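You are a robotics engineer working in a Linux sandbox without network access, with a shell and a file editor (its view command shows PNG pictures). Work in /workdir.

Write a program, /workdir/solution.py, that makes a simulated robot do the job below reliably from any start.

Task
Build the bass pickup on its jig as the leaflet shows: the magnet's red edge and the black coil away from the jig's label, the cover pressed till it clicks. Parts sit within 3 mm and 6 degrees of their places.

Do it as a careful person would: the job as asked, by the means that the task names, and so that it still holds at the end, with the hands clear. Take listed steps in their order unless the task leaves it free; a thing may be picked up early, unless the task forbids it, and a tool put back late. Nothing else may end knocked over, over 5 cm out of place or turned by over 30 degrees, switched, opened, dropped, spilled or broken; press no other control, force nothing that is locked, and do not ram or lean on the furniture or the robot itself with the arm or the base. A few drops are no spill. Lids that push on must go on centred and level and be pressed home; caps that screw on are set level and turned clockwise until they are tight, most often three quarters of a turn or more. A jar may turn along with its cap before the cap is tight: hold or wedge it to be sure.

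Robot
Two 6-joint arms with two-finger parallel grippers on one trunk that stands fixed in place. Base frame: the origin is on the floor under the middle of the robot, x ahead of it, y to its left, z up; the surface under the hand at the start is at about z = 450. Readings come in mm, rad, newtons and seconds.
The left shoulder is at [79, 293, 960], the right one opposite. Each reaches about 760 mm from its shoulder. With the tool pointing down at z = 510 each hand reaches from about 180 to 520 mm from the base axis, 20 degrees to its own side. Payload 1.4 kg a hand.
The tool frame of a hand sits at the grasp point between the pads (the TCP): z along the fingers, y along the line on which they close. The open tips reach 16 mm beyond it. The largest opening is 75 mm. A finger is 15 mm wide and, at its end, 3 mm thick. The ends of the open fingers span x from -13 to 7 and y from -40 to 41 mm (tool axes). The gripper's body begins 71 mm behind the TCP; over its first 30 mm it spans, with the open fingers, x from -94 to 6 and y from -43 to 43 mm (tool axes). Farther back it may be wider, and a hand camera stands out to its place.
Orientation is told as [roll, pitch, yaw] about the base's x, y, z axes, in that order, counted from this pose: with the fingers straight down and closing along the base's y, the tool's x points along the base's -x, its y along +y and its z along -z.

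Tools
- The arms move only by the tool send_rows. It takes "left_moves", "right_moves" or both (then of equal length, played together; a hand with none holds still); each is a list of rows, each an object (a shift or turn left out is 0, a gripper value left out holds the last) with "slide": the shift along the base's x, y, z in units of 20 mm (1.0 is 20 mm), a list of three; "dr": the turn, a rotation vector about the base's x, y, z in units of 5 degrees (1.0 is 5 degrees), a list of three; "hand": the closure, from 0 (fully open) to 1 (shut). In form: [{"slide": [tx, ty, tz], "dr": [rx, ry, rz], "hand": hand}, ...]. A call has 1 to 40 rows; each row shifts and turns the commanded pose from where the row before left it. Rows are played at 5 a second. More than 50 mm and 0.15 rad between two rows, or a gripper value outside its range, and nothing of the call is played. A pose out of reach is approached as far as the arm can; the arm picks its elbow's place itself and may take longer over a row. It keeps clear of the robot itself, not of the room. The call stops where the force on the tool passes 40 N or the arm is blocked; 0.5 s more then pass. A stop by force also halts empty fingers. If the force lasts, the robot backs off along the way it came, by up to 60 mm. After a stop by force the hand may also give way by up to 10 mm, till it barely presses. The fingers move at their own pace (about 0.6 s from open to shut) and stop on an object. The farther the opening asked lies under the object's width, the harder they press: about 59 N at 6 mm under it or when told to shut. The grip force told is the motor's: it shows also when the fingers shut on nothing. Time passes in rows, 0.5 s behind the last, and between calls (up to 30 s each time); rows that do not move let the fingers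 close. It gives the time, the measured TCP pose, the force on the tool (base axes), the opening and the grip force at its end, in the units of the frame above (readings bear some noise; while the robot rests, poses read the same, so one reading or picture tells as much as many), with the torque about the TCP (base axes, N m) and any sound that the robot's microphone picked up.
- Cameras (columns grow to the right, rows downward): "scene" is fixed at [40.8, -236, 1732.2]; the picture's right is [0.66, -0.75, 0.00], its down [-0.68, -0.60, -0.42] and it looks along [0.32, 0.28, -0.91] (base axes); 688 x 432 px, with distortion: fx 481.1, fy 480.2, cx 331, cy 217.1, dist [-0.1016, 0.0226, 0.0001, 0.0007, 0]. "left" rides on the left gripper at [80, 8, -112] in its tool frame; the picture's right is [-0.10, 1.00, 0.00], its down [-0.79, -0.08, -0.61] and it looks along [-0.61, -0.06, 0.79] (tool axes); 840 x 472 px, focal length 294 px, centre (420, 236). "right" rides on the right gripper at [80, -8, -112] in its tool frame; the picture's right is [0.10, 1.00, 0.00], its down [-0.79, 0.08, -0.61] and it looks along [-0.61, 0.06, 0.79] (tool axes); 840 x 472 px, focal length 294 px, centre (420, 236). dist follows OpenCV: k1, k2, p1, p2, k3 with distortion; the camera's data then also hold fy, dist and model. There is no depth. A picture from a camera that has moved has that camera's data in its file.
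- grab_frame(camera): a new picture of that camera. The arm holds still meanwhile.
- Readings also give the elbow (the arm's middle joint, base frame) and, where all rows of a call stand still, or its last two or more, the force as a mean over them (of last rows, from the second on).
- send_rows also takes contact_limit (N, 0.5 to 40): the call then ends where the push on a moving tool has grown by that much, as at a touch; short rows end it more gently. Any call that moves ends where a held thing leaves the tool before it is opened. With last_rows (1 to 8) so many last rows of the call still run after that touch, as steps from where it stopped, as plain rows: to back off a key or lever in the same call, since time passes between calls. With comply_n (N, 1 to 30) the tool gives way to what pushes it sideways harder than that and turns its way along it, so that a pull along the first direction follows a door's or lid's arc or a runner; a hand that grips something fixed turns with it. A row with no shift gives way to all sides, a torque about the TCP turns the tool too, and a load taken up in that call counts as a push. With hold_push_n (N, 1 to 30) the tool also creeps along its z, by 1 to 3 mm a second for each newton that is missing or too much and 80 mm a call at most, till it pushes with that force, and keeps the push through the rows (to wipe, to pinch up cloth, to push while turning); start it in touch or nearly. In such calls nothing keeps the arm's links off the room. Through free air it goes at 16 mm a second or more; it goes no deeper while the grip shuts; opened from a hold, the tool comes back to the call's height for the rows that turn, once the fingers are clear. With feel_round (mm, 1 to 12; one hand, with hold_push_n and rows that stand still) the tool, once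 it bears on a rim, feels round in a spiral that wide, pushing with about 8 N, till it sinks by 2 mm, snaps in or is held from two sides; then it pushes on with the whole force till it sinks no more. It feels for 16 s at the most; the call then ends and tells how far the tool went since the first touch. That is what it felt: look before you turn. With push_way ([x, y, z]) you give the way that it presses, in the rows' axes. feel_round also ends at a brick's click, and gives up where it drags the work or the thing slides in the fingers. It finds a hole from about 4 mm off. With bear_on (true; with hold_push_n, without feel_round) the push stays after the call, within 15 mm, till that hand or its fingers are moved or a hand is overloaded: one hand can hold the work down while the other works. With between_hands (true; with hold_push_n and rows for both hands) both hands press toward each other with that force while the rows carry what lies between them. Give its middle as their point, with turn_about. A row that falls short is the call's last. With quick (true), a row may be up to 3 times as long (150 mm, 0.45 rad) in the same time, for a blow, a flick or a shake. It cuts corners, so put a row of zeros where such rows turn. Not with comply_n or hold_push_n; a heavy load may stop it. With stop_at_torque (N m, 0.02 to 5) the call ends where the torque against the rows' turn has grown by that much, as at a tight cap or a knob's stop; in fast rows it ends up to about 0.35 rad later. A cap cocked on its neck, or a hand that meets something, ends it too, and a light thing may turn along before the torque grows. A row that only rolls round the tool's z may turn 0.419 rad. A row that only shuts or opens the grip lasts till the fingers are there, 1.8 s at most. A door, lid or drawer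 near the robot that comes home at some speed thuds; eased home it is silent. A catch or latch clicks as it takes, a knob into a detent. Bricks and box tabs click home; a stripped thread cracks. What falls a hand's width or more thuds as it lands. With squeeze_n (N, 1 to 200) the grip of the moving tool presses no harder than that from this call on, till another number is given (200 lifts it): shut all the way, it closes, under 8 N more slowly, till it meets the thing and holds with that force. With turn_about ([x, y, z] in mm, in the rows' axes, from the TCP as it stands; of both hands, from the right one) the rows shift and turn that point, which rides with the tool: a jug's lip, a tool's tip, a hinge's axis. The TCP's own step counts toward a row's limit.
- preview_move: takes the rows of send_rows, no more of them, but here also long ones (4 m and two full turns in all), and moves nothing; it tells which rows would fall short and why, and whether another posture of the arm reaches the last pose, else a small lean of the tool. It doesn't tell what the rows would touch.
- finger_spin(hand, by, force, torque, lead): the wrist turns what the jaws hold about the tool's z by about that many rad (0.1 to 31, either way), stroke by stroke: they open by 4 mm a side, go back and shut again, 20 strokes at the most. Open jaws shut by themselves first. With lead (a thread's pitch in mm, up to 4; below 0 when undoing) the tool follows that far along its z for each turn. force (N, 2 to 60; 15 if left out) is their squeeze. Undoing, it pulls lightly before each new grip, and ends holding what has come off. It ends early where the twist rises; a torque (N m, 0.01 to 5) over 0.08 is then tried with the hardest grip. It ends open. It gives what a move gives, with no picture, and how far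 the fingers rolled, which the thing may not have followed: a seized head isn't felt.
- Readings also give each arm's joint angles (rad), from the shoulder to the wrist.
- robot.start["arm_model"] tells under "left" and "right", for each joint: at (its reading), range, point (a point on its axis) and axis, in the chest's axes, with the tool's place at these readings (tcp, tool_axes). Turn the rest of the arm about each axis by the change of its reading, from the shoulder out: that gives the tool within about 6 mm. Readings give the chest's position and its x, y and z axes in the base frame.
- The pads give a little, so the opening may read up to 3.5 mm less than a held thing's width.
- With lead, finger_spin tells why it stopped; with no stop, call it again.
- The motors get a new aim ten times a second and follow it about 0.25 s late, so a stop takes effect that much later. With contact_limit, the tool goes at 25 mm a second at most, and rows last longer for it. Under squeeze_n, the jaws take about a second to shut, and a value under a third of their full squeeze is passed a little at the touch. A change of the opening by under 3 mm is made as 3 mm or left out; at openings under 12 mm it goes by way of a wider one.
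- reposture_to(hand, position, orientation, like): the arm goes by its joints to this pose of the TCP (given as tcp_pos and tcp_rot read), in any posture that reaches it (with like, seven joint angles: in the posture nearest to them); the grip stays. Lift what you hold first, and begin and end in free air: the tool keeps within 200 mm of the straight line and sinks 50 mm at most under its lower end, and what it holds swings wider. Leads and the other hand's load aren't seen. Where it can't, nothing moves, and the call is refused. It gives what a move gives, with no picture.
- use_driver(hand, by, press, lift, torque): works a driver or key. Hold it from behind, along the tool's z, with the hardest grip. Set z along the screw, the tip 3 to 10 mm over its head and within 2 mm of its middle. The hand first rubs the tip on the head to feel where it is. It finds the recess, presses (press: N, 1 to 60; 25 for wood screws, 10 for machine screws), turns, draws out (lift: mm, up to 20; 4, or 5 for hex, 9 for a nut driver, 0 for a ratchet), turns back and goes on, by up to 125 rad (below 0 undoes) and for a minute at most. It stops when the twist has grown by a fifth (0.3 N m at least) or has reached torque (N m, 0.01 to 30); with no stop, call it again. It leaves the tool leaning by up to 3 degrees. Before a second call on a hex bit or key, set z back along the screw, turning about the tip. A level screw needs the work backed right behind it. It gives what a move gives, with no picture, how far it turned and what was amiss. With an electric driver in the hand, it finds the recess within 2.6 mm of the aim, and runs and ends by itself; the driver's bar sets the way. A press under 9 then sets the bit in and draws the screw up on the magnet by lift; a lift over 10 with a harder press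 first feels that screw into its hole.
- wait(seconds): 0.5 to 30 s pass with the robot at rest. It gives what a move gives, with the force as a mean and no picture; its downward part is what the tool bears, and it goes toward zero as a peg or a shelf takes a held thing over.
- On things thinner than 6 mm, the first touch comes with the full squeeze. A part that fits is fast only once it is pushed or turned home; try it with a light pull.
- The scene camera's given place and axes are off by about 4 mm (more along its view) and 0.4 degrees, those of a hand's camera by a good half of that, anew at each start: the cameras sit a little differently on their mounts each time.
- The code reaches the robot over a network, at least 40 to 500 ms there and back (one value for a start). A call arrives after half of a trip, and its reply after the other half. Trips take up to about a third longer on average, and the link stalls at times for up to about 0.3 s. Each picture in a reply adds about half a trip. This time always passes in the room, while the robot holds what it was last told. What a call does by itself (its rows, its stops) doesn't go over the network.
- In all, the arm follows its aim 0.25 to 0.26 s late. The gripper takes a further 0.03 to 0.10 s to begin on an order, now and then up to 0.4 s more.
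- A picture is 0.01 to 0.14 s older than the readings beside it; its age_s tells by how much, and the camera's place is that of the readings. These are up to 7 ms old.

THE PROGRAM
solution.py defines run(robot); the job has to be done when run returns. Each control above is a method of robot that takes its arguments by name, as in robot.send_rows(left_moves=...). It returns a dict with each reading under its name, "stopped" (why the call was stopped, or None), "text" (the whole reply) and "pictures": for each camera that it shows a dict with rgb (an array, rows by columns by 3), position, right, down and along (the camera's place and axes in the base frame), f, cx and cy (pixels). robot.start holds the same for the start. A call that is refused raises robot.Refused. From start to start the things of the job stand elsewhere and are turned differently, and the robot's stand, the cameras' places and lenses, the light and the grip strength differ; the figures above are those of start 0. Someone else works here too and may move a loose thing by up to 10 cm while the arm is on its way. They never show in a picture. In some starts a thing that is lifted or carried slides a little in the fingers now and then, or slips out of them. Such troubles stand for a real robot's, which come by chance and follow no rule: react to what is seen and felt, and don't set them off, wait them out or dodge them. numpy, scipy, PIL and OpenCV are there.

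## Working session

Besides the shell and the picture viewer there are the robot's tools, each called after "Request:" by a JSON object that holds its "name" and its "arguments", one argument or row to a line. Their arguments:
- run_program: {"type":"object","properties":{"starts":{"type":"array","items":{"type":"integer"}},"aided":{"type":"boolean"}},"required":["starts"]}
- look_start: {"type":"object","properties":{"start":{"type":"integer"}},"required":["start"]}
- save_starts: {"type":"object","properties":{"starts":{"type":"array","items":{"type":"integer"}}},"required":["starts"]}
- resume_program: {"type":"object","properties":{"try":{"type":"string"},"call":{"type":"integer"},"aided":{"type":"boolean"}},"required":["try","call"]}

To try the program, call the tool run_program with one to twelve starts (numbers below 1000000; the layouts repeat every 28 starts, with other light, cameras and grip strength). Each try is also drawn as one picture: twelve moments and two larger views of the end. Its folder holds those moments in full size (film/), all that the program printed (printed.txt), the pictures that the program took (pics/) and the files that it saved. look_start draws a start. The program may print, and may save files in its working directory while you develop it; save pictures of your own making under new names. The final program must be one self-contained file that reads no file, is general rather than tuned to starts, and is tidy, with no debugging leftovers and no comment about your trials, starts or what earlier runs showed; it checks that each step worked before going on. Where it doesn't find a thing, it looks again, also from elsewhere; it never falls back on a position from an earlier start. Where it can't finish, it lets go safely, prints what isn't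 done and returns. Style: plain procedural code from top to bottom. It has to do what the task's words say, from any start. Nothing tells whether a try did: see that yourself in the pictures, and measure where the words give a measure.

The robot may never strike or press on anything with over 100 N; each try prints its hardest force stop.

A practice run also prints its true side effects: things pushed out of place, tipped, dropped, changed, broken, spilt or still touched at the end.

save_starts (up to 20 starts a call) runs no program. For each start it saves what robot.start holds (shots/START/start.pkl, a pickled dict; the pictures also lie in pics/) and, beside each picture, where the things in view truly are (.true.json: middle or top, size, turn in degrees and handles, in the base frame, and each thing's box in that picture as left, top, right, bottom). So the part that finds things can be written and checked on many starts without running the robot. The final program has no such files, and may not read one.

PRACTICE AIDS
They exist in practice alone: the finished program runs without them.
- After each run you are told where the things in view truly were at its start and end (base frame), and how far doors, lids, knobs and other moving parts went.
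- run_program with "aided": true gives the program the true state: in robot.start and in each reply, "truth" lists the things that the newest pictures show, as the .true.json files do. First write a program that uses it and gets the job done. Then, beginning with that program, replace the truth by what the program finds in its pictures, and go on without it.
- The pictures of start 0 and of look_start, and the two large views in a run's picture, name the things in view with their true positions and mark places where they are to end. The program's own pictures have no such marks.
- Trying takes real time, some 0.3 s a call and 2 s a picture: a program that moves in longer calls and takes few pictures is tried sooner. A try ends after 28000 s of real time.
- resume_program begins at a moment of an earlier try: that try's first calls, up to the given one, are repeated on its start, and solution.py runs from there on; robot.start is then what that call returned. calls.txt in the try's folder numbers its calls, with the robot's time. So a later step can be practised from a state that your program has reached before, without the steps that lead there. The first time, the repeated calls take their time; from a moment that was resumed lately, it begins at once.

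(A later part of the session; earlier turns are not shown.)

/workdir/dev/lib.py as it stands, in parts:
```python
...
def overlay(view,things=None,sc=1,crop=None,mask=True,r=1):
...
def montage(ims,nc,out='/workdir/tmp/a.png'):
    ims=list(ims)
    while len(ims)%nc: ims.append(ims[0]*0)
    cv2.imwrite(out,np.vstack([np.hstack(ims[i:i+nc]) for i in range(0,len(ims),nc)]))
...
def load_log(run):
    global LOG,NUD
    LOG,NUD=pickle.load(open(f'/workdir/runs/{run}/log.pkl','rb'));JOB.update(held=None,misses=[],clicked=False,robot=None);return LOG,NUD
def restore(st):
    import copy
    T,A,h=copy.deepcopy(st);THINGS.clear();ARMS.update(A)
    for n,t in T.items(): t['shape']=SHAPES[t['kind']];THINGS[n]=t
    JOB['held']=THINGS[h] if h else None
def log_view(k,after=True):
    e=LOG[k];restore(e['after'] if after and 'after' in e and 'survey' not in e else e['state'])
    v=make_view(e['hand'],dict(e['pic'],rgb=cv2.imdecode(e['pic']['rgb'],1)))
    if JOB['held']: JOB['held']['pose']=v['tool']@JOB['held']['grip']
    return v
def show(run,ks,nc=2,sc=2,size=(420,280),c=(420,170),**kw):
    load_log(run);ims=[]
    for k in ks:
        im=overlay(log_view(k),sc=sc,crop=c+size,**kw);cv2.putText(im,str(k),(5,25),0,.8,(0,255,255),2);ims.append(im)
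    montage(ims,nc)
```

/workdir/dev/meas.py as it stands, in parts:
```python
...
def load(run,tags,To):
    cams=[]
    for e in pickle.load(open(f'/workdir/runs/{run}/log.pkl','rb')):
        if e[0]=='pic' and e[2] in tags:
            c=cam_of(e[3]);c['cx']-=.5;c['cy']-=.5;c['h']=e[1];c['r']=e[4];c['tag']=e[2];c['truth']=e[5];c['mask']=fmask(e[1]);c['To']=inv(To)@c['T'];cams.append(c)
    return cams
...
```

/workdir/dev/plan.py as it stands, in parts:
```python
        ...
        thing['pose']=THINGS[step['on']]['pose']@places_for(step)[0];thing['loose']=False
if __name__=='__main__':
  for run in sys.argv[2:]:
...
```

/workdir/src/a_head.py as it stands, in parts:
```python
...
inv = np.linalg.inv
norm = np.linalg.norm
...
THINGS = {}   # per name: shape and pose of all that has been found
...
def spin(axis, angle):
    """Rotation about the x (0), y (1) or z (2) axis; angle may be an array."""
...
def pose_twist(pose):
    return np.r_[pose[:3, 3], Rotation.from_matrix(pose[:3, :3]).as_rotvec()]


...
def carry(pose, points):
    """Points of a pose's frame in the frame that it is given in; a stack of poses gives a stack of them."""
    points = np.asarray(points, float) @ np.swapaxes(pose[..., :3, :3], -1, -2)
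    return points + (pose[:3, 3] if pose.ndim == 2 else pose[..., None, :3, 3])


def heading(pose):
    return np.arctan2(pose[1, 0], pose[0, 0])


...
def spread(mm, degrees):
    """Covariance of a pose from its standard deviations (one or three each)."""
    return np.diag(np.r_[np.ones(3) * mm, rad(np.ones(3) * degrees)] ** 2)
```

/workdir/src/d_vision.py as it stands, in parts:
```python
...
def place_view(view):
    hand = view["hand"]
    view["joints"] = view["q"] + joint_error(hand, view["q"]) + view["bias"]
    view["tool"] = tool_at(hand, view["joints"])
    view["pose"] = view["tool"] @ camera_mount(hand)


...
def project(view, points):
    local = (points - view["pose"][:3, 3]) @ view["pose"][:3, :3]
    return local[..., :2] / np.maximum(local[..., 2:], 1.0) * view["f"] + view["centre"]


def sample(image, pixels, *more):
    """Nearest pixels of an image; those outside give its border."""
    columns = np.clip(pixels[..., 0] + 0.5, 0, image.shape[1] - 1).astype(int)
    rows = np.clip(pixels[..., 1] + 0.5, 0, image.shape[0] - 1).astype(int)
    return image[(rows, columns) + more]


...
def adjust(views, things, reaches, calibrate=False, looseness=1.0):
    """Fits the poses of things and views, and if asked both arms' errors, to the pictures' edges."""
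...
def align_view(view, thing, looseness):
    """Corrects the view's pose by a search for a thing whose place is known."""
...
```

```bash
cd /workdir && cat > tmp/n6.py <<'E'
import pickle,numpy as np
np.set_printoptions(precision=2,suppress=True,linewidth=220)
for s in (0,1,2,9):
    D=pickle.load(open(f'runs/020_start{s}/out.pkl','rb'))
    for h in('left','right'):
        E=[d for d in D if d['hand']==h]
        y=np.degrees([d['cmd']-d['q'] for d in E]);sg=np.array([d['sg'] for d in E]);ld=np.array([d['load'] for d in E]);ip=np.array([d['ip'] for d in E])
        C=np.array([[(y[(ip==p)&(sg[:,j]>0),j].mean()+y[(ip==p)&(sg[:,j]<0),j].mean())/2 for p in range(6)] for j in range(6)])
        W=np.array([[(y[(ip==p)&(sg[:,j]>0),j].mean()-y[(ip==p)&(sg[:,j]<0),j].mean())/2 for p in range(6)] for j in range(6)])
        print(s,h[0],'centre',C[1],C[2],C[3],C[4],C[[0,5]].mean(1),'width',W.mean(1))
print(np.array([ld[ip==p].mean(0) for p in range(6)]).T,W)
E
python tmp/n6.py
```

```text
0 l centre [-0.62 -0.1   0.13  0.08  0.18  0.17] [ 0.45  0.33 -0.65 -0.5  -0.51 -0.8 ] [-0.52 -0.42  0.04  0.14 -0.12  0.25] [-0.01  0.03  0.12  0.04  0.06 -0.04] [-0.01 -0.  ] width [0.44 1.53 1.1  1.29 1.04 0.68]
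0 r centre [-0.1   0.02  0.11 -0.11 -0.06 -0.21] [-0.75 -0.25 -0.33 -0.14 -0.14 -0.04] [ 0.36  0.21  0.02 -0.04 -0.07 -0.22] [ 0.04 -0.13 -0.08 -0.03  0.08  0.13] [-0.06 -0.15] width [0.31 1.41 0.95 1.05 1.18 0.91]
1 l centre [-0.52 -0.22 -0.06 -0.   -0.01 -0.13] [ 0.67  0.01 -0.26 -0.36 -0.4  -0.15] [-0.52 -0.05  0.01  0.16 -0.03  0.04] [-0.01  0.01  0.05  0.07 -0.05 -0.04] [0.04 0.03] width [0.45 1.57 0.9  1.34 0.98 0.69]
1 r centre [ 0.03 -0.09  0.07  0.04  0.06 -0.07] [-0.43 -0.27 -0.74 -0.68 -0.5  -0.33] [ 0.28 -0.04  0.14  0.27 -0.02  0.17] [-0.15 -0.1  -0.17 -0.03 -0.14  0.07] [-0.15 -0.16] width [0.56 1.47 0.9  1.17 0.87 0.71]
2 l centre [-0.38 -0.17 -0.03 -0.08  0.07 -0.04] [ 0.22 -0.05 -0.55 -0.23 -0.43 -0.29] [-0.25 -0.11  0.09  0.13 -0.07 -0.09] [ 0.02  0.11  0.05  0.02 -0.1  -0.07] [0.09 0.06] width [0.24 1.55 0.94 1.35 1.04 0.78]
2 r centre [-0.09 -0.04 -0.26 -0.12 -0.09 -0.11] [-0.57 -0.06 -0.13 -0.13 -0.16  0.11] [ 0.08 -0.06 -0.02 -0.01 -0.24 -0.13] [ 0.04  0.03 -0.    0.02 -0.06  0.05] [-0.   -0.05] width [0.45 1.46 1.06 1.3  1.13 0.82]
9 l centre [-0.28 -0.3  -0.4  -0.01  0.06 -0.31] [-0.34 -0.15  0.05 -0.76 -0.43 -0.01] [ 0.15 -0.08 -0.25  0.35 -0.1  -0.08] [-0.01 -0.09 -0.03  0.02 -0.1   0.09] [0.09 0.17] width [0.36 1.52 0.85 1.25 1.23 0.96]
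9 r centre [-0.6   0.07  0.01 -0.05 -0.09  0.04] [ 0.6  -0.31 -0.54 -0.55 -0.34 -0.54] [-0.41 -0.1   0.06  0.14  0.09  0.33] [-0.01 -0.06 -0.03 -0.03  0.08  0.15] [ 0.04 -0.03] width [0.44 1.5  1.08 1.14 1.19 0.71]
[[ 0.09  0.04  0.02 -0.    0.02  0.06]
 [10.52  5.31 10.21  7.83  5.38  8.17]
 [ 4.37  3.95  4.64  3.65  4.59  4.08]
 [ 0.05 -0.06  0.32 -0.48  0.85 -0.15]
 [-0.02 -0.02 -0.01  0.11 -0.07 -0.1 ]
 [ 0.    0.   -0.    0.   -0.   -0.  ]] [[0.36 0.36 0.31 0.58 0.61 0.44]
 [1.81 1.14 1.82 1.44 1.24 1.54]
 [0.99 1.21 1.02 1.04 1.16 1.09]
 [1.21 1.14 1.16 1.1  1.23 1.  ]
 [1.05 1.16 1.22 1.19 1.32 1.19]
 [0.68 0.55 0.58 0.79 0.86 0.83]]
```

```bash
cd /workdir && python -c "
import sys;sys.path.insert(0,'dev')
from lib import *
show('014_start0',[130,133,139,141,150,134],nc=3,sc=4,size=(120,110),c=(420,225),r=1)
"
```

```text
(no output)
```

View /workdir/tmp/a.png

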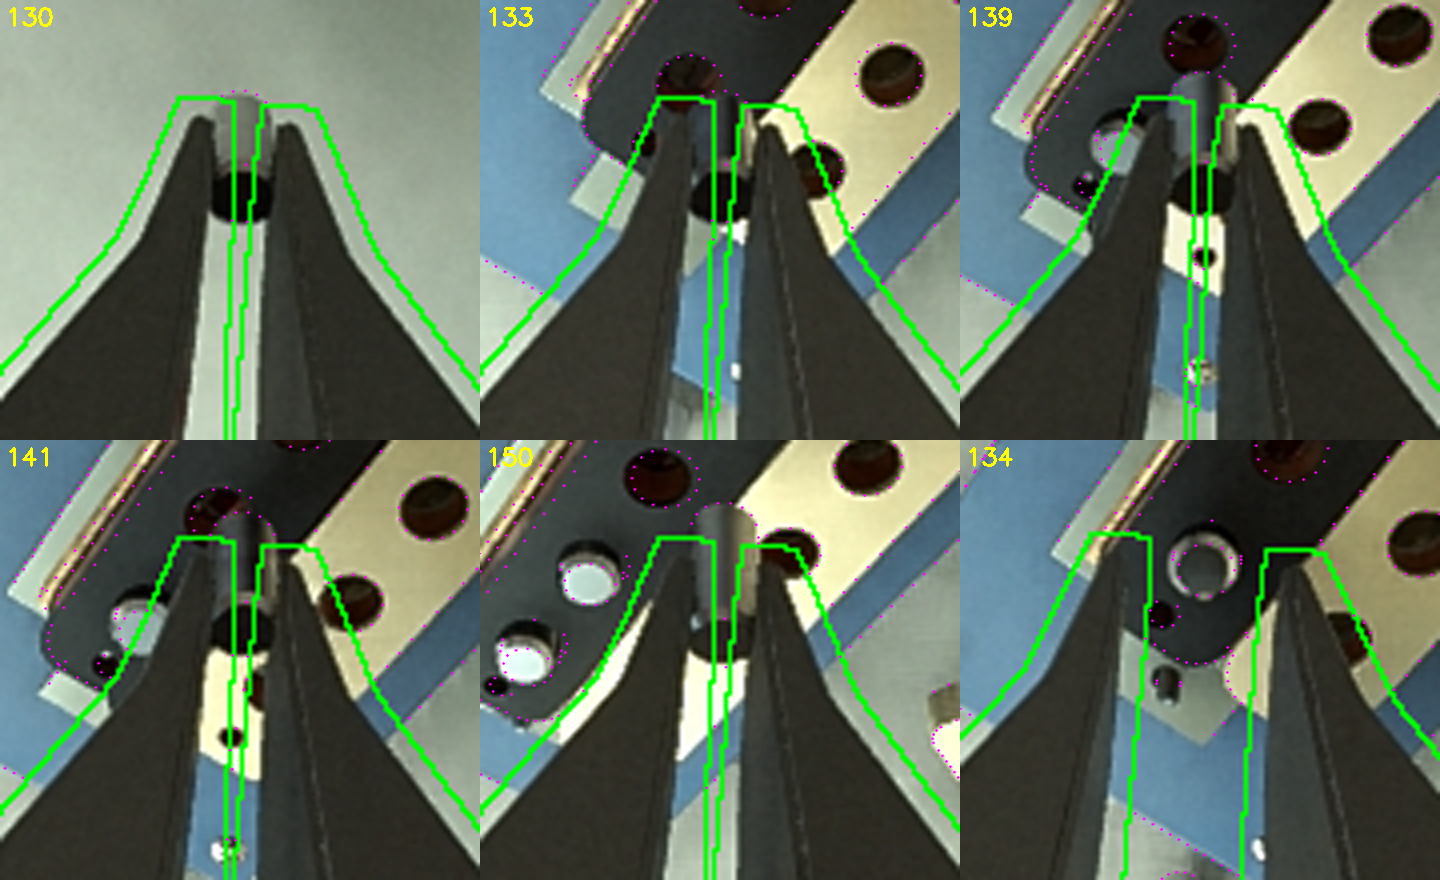

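```bash
cd /workdir && cat > tmp/l1.py <<'E'
import sys;sys.path.insert(0,'dev')
from lib import *
def log_survey(run,last=27):
    import lib
    L,_=load_log(run);V=[log_view(k,False) for k in range(last-27,last+1)]
    restore(L[last]['after'])
    for v in V: v['bias']=np.zeros(6);place_view(v);align_view(v,THINGS['jig'],3);adjust([v],list(THINGS.values()),(3,2))
    return V
if __name__=='__main__':
  rows=[]
  for run in ('014_start0','014_start21'):
    V=log_survey(run);jig=THINGS['jig']
    if heading(jig['pose'])>0: jig['pose']=jig['pose']@spin(2,np.pi)
    for side in (-1,1):
      G=np.stack(np.meshgrid(np.arange(-90,90,.5),[45*side],np.arange(20,-5,-.5),indexing='ij'),-1)[:,0].transpose(1,0,2);G=carry(jig['pose'],G)
      ims=[]
      for k,v in enumerate(V):
        eye=carry(inv(jig['pose']),v['pose'][:3,3]);c=(side*eye[1]-45)/norm(eye)
        if c>0.15:
            p=project(v,G).astype(np.float32)
            if sample(v['free'],p).mean()>.5:
                im=cv2.remap(v['rgb'],p[...,0],p[...,1],2)[...,::-1].copy();cv2.putText(im,f'{k} {c:.2f} s{side}',(0,10),0,.35,(0,255,255));rows.append(im)
  montage([cv2.resize(r,None,fx=1.2,fy=1.2) for r in rows],3)
E
python tmp/l1.py
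```

```text
(no output)
```

View /workdir/tmp/a.png

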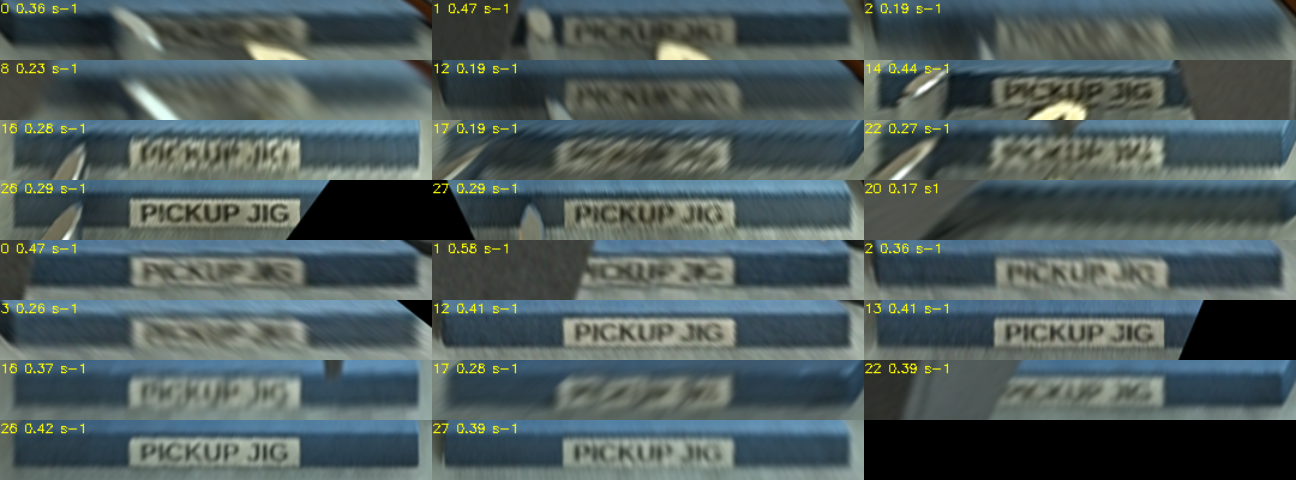

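```bash
cd /workdir && cat > tmp/d1.py <<'E'
import sys;sys.path.insert(0,'dev');sys.path.insert(0,'tmp')
from lib import *
import lib
L,_=load_log('014_start0')
ks=list(range(89,117))+[126,131,134,139,144,149,154,159]
V=[log_view(k,k>116) for k in ks]
st=L[144]['after'];restore(st)
A=[THINGS[n] for n in('jig','plate','magnet','cream coil')]
for n in list(THINGS):
    if n not in('jig','plate','magnet','cream coil','rack'): del THINGS[n]
V1=V[:28]+[log_view(k) for k in (37,73,74,78,83,84,88,121,122)];restore(st)
def fit(V,names,hide):
    restore(st)
    for n in hide: del THINGS[n]
    for n in names: THINGS[n].update(spread=spread(3,3),prior=THINGS[n]['pose'])
    for v in V: place_view(v)
    T=[THINGS[n] for n in ['jig','rack']+names]
    adjust(V,T,(4,3,2,1.5,1.5,1.5),looseness=3)
    for n in names: print(n,np.r_[(t:=pose_twist(inv(THINGS['jig']['pose'])@THINGS[n]['pose']))[:3],np.degrees(t[3:])])
P=[n for n in THINGS if n.startswith('pole')]
fit(V[:28],['plate','magnet','cream coil'],P+['black coil'])
fit(V1[28:],['plate'],P+['black coil','cream coil','magnet'])
fit(V[28:],['plate','cream coil','black coil'],P+['magnet'])
ims=[overlay(v,sc=3,crop=tuple(project(v,THINGS['plate']['pose'][:3,3]+[0,0,10]))+(240,160),mask=False) for v in V[28:32]]
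montage(ims,2)
E
python tmp/d1.py; grep -h -o '"name": "[a-z ]*", "centre": [^}]*' shots/0/pics/*scene.true.json | head -3; python -c "
import json,glob
d=json.load(open(glob.glob('/workdir/shots/0/**/*scene*.true.json',recursive=True)[0]));d=d if isinstance(d,list) else d['things']
for t in d[:6]+d[-5:]: print({k:v for k,v in t.items() if k!='box'})"
```

```text
plate [  0.2   -0.59  15.19  -0.36   0.15 179.97]
magnet [  -0.31    0.07   17.9    -0.02    5.56 -179.9 ]
cream coil [ 0.2  11.98 26.21  2.8  -0.2   0.19]
plate [   0.01    0.14   15.79   -0.39    0.93 -179.71]
plate [  0.71  -0.06  16.62  -0.2   -4.18 179.91]
cream coil [ 0.76 12.23 26.    1.21 -0.74 -0.22]
black coil [   0.85  -11.11   26.41   -0.34    6.12 -179.62]
"name": "base plate", "centre": [266.0, 125.0, 755.0], "size": [128.0, 56.0, 19.0], "yaw": 70.0, "tilt": 5, "foot_top_z": [739.0, 770.0], "box": [257, 212, 299, 262]
"name": "bar magnet", "centre": [562.0, -219.0, 744.0], "size": [72.0, 13.0, 8.0], "yaw": 142.0, "tilt": 0, "foot_top_z": [740.0, 748.0], "box": [464, 232, 497, 244]
"name": "black coil", "centre": [372.0, -180.0, 746.0], "size": [90.0, 23.0, 12.0], "yaw": 70.0, "tilt": 0, "foot_top_z": [740.0, 752.0], "box": [402, 269, 433, 309]
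{'name': 'base plate', 'centre': [266.0, 125.0, 755.0], 'size': [128.0, 56.0, 19.0], 'yaw': 70.0, 'tilt': 5, 'foot_top_z': [739.0, 770.0]}
{'name': 'bar magnet', 'centre': [562.0, -219.0, 744.0], 'size': [72.0, 13.0, 8.0], 'yaw': 142.0, 'tilt': 0, 'foot_top_z': [740.0, 748.0]}
{'name': 'black coil', 'centre': [372.0, -180.0, 746.0], 'size': [90.0, 23.0, 12.0], 'yaw': 70.0, 'tilt': 0, 'foot_top_z': [740.0, 752.0]}
{'name': 'cream coil', 'centre': [327.0, -34.0, 746.0], 'size': [90.0, 23.0, 12.0], 'yaw': -12.0, 'tilt': 0, 'foot_top_z': [740.0, 752.0]}
{'name': 'pole piece', 'centre': [282.0, -116.0, 752.0], 'size': [10.0, 10.0, 25.0], 'yaw': -86.0, 'tilt': 0, 'foot_top_z': [740.0, 765.0]}
{'name': 'pole piece', 'centre': [457.0, -139.0, 752.0], 'size': [10.0, 10.0, 25.0], 'yaw': 16.0, 'tilt': 0, 'foot_top_z': [740.0, 765.0]}
{'name': 'pole piece', 'centre': [476.0, 3.0, 752.0], 'size': [10.0, 10.0, 25.0], 'yaw': -59.0, 'tilt': 0, 'foot_top_z': [740.0, 765.0]}
{'name': 'mounting ring', 'centre': [557.0, -12.0, 745.0], 'size': [132.0, 74.0, 11.0], 'yaw': 68.0, 'tilt': 0, 'foot_top_z': [740.0, 751.0]}
{'name': 'pickup cover', 'centre': [265.0, -212.0, 751.0], 'size': [100.0, 56.0, 23.0], 'yaw': -48.0, 'tilt': 0, 'foot_top_z': [740.0, 763.0]}
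{'name': 'pointer knob', 'centre': [362.0, 327.0, 749.0], 'size': [22.0, 28.0, 19.0], 'yaw': -70.0, 'tilt': 0, 'foot_top_z': [740.0, 759.0]}
{'name': 'pointer knob', 'centre': [428.0, 327.0, 749.0], 'size': [22.0, 28.0, 19.0], 'yaw': -125.0, 'tilt': 0, 'foot_top_z': [740.0, 759.0]}
```

View /workdir/tmp/a.png

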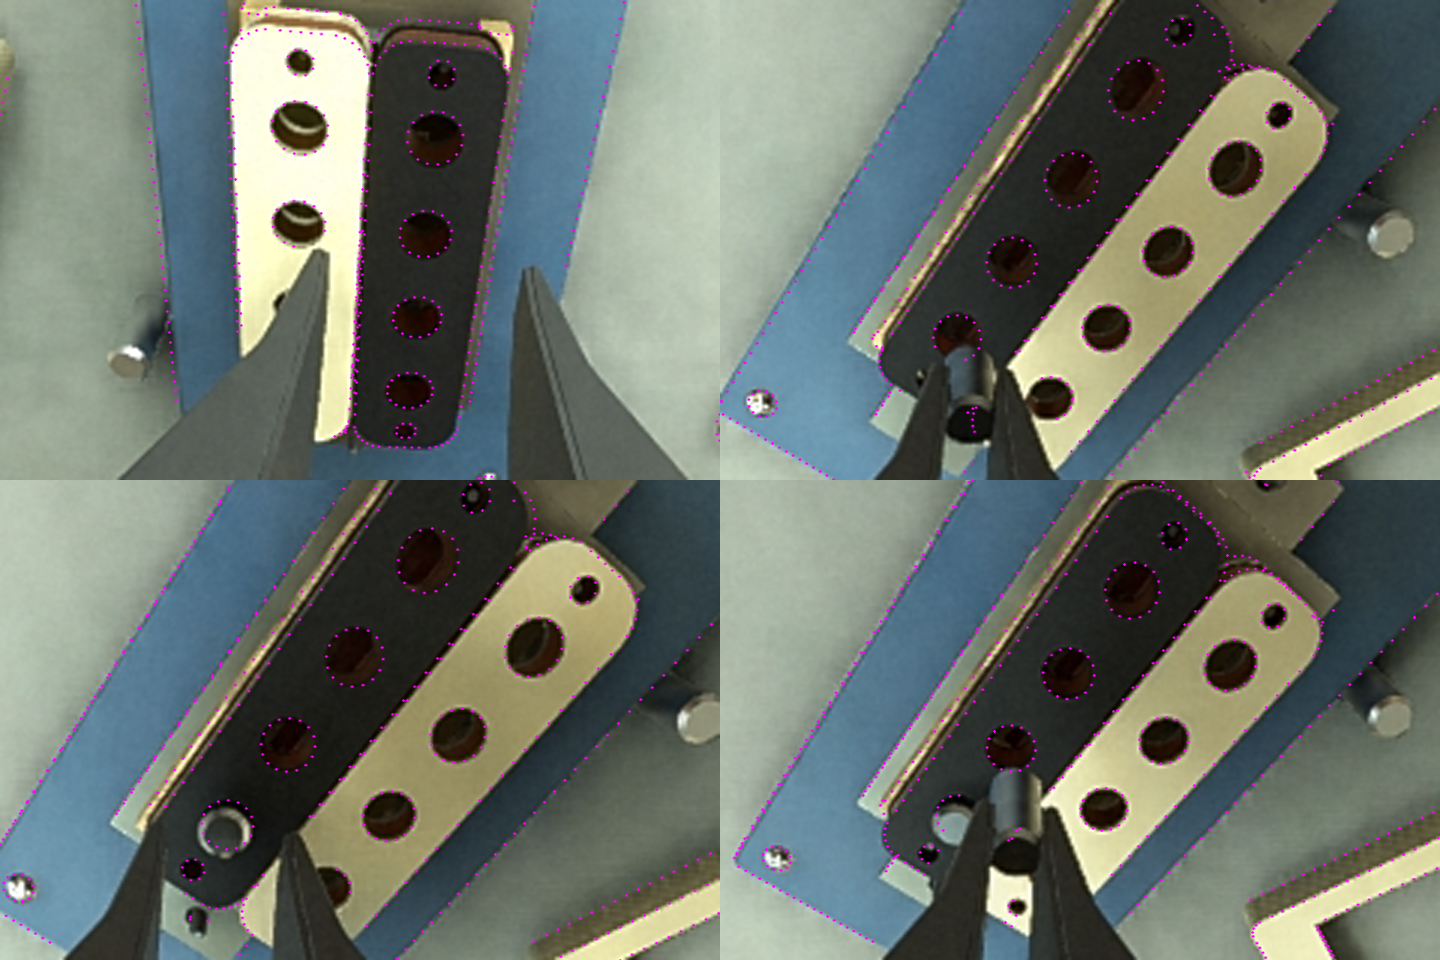

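```bash
cd /workdir && python -c "
import sys;sys.path.insert(0,'dev')
import lib
from lib import *
load_log('014_start0');ims=[]
for k in (37,73,78,88):
    v=log_view(k);ims.append(overlay(v,things=[],sc=3,crop=tuple(project(v,THINGS['plate']['pose'][:3,3]))+(240,200),mask=False))
montage(ims,2)
"
```

```text
(no output)
```

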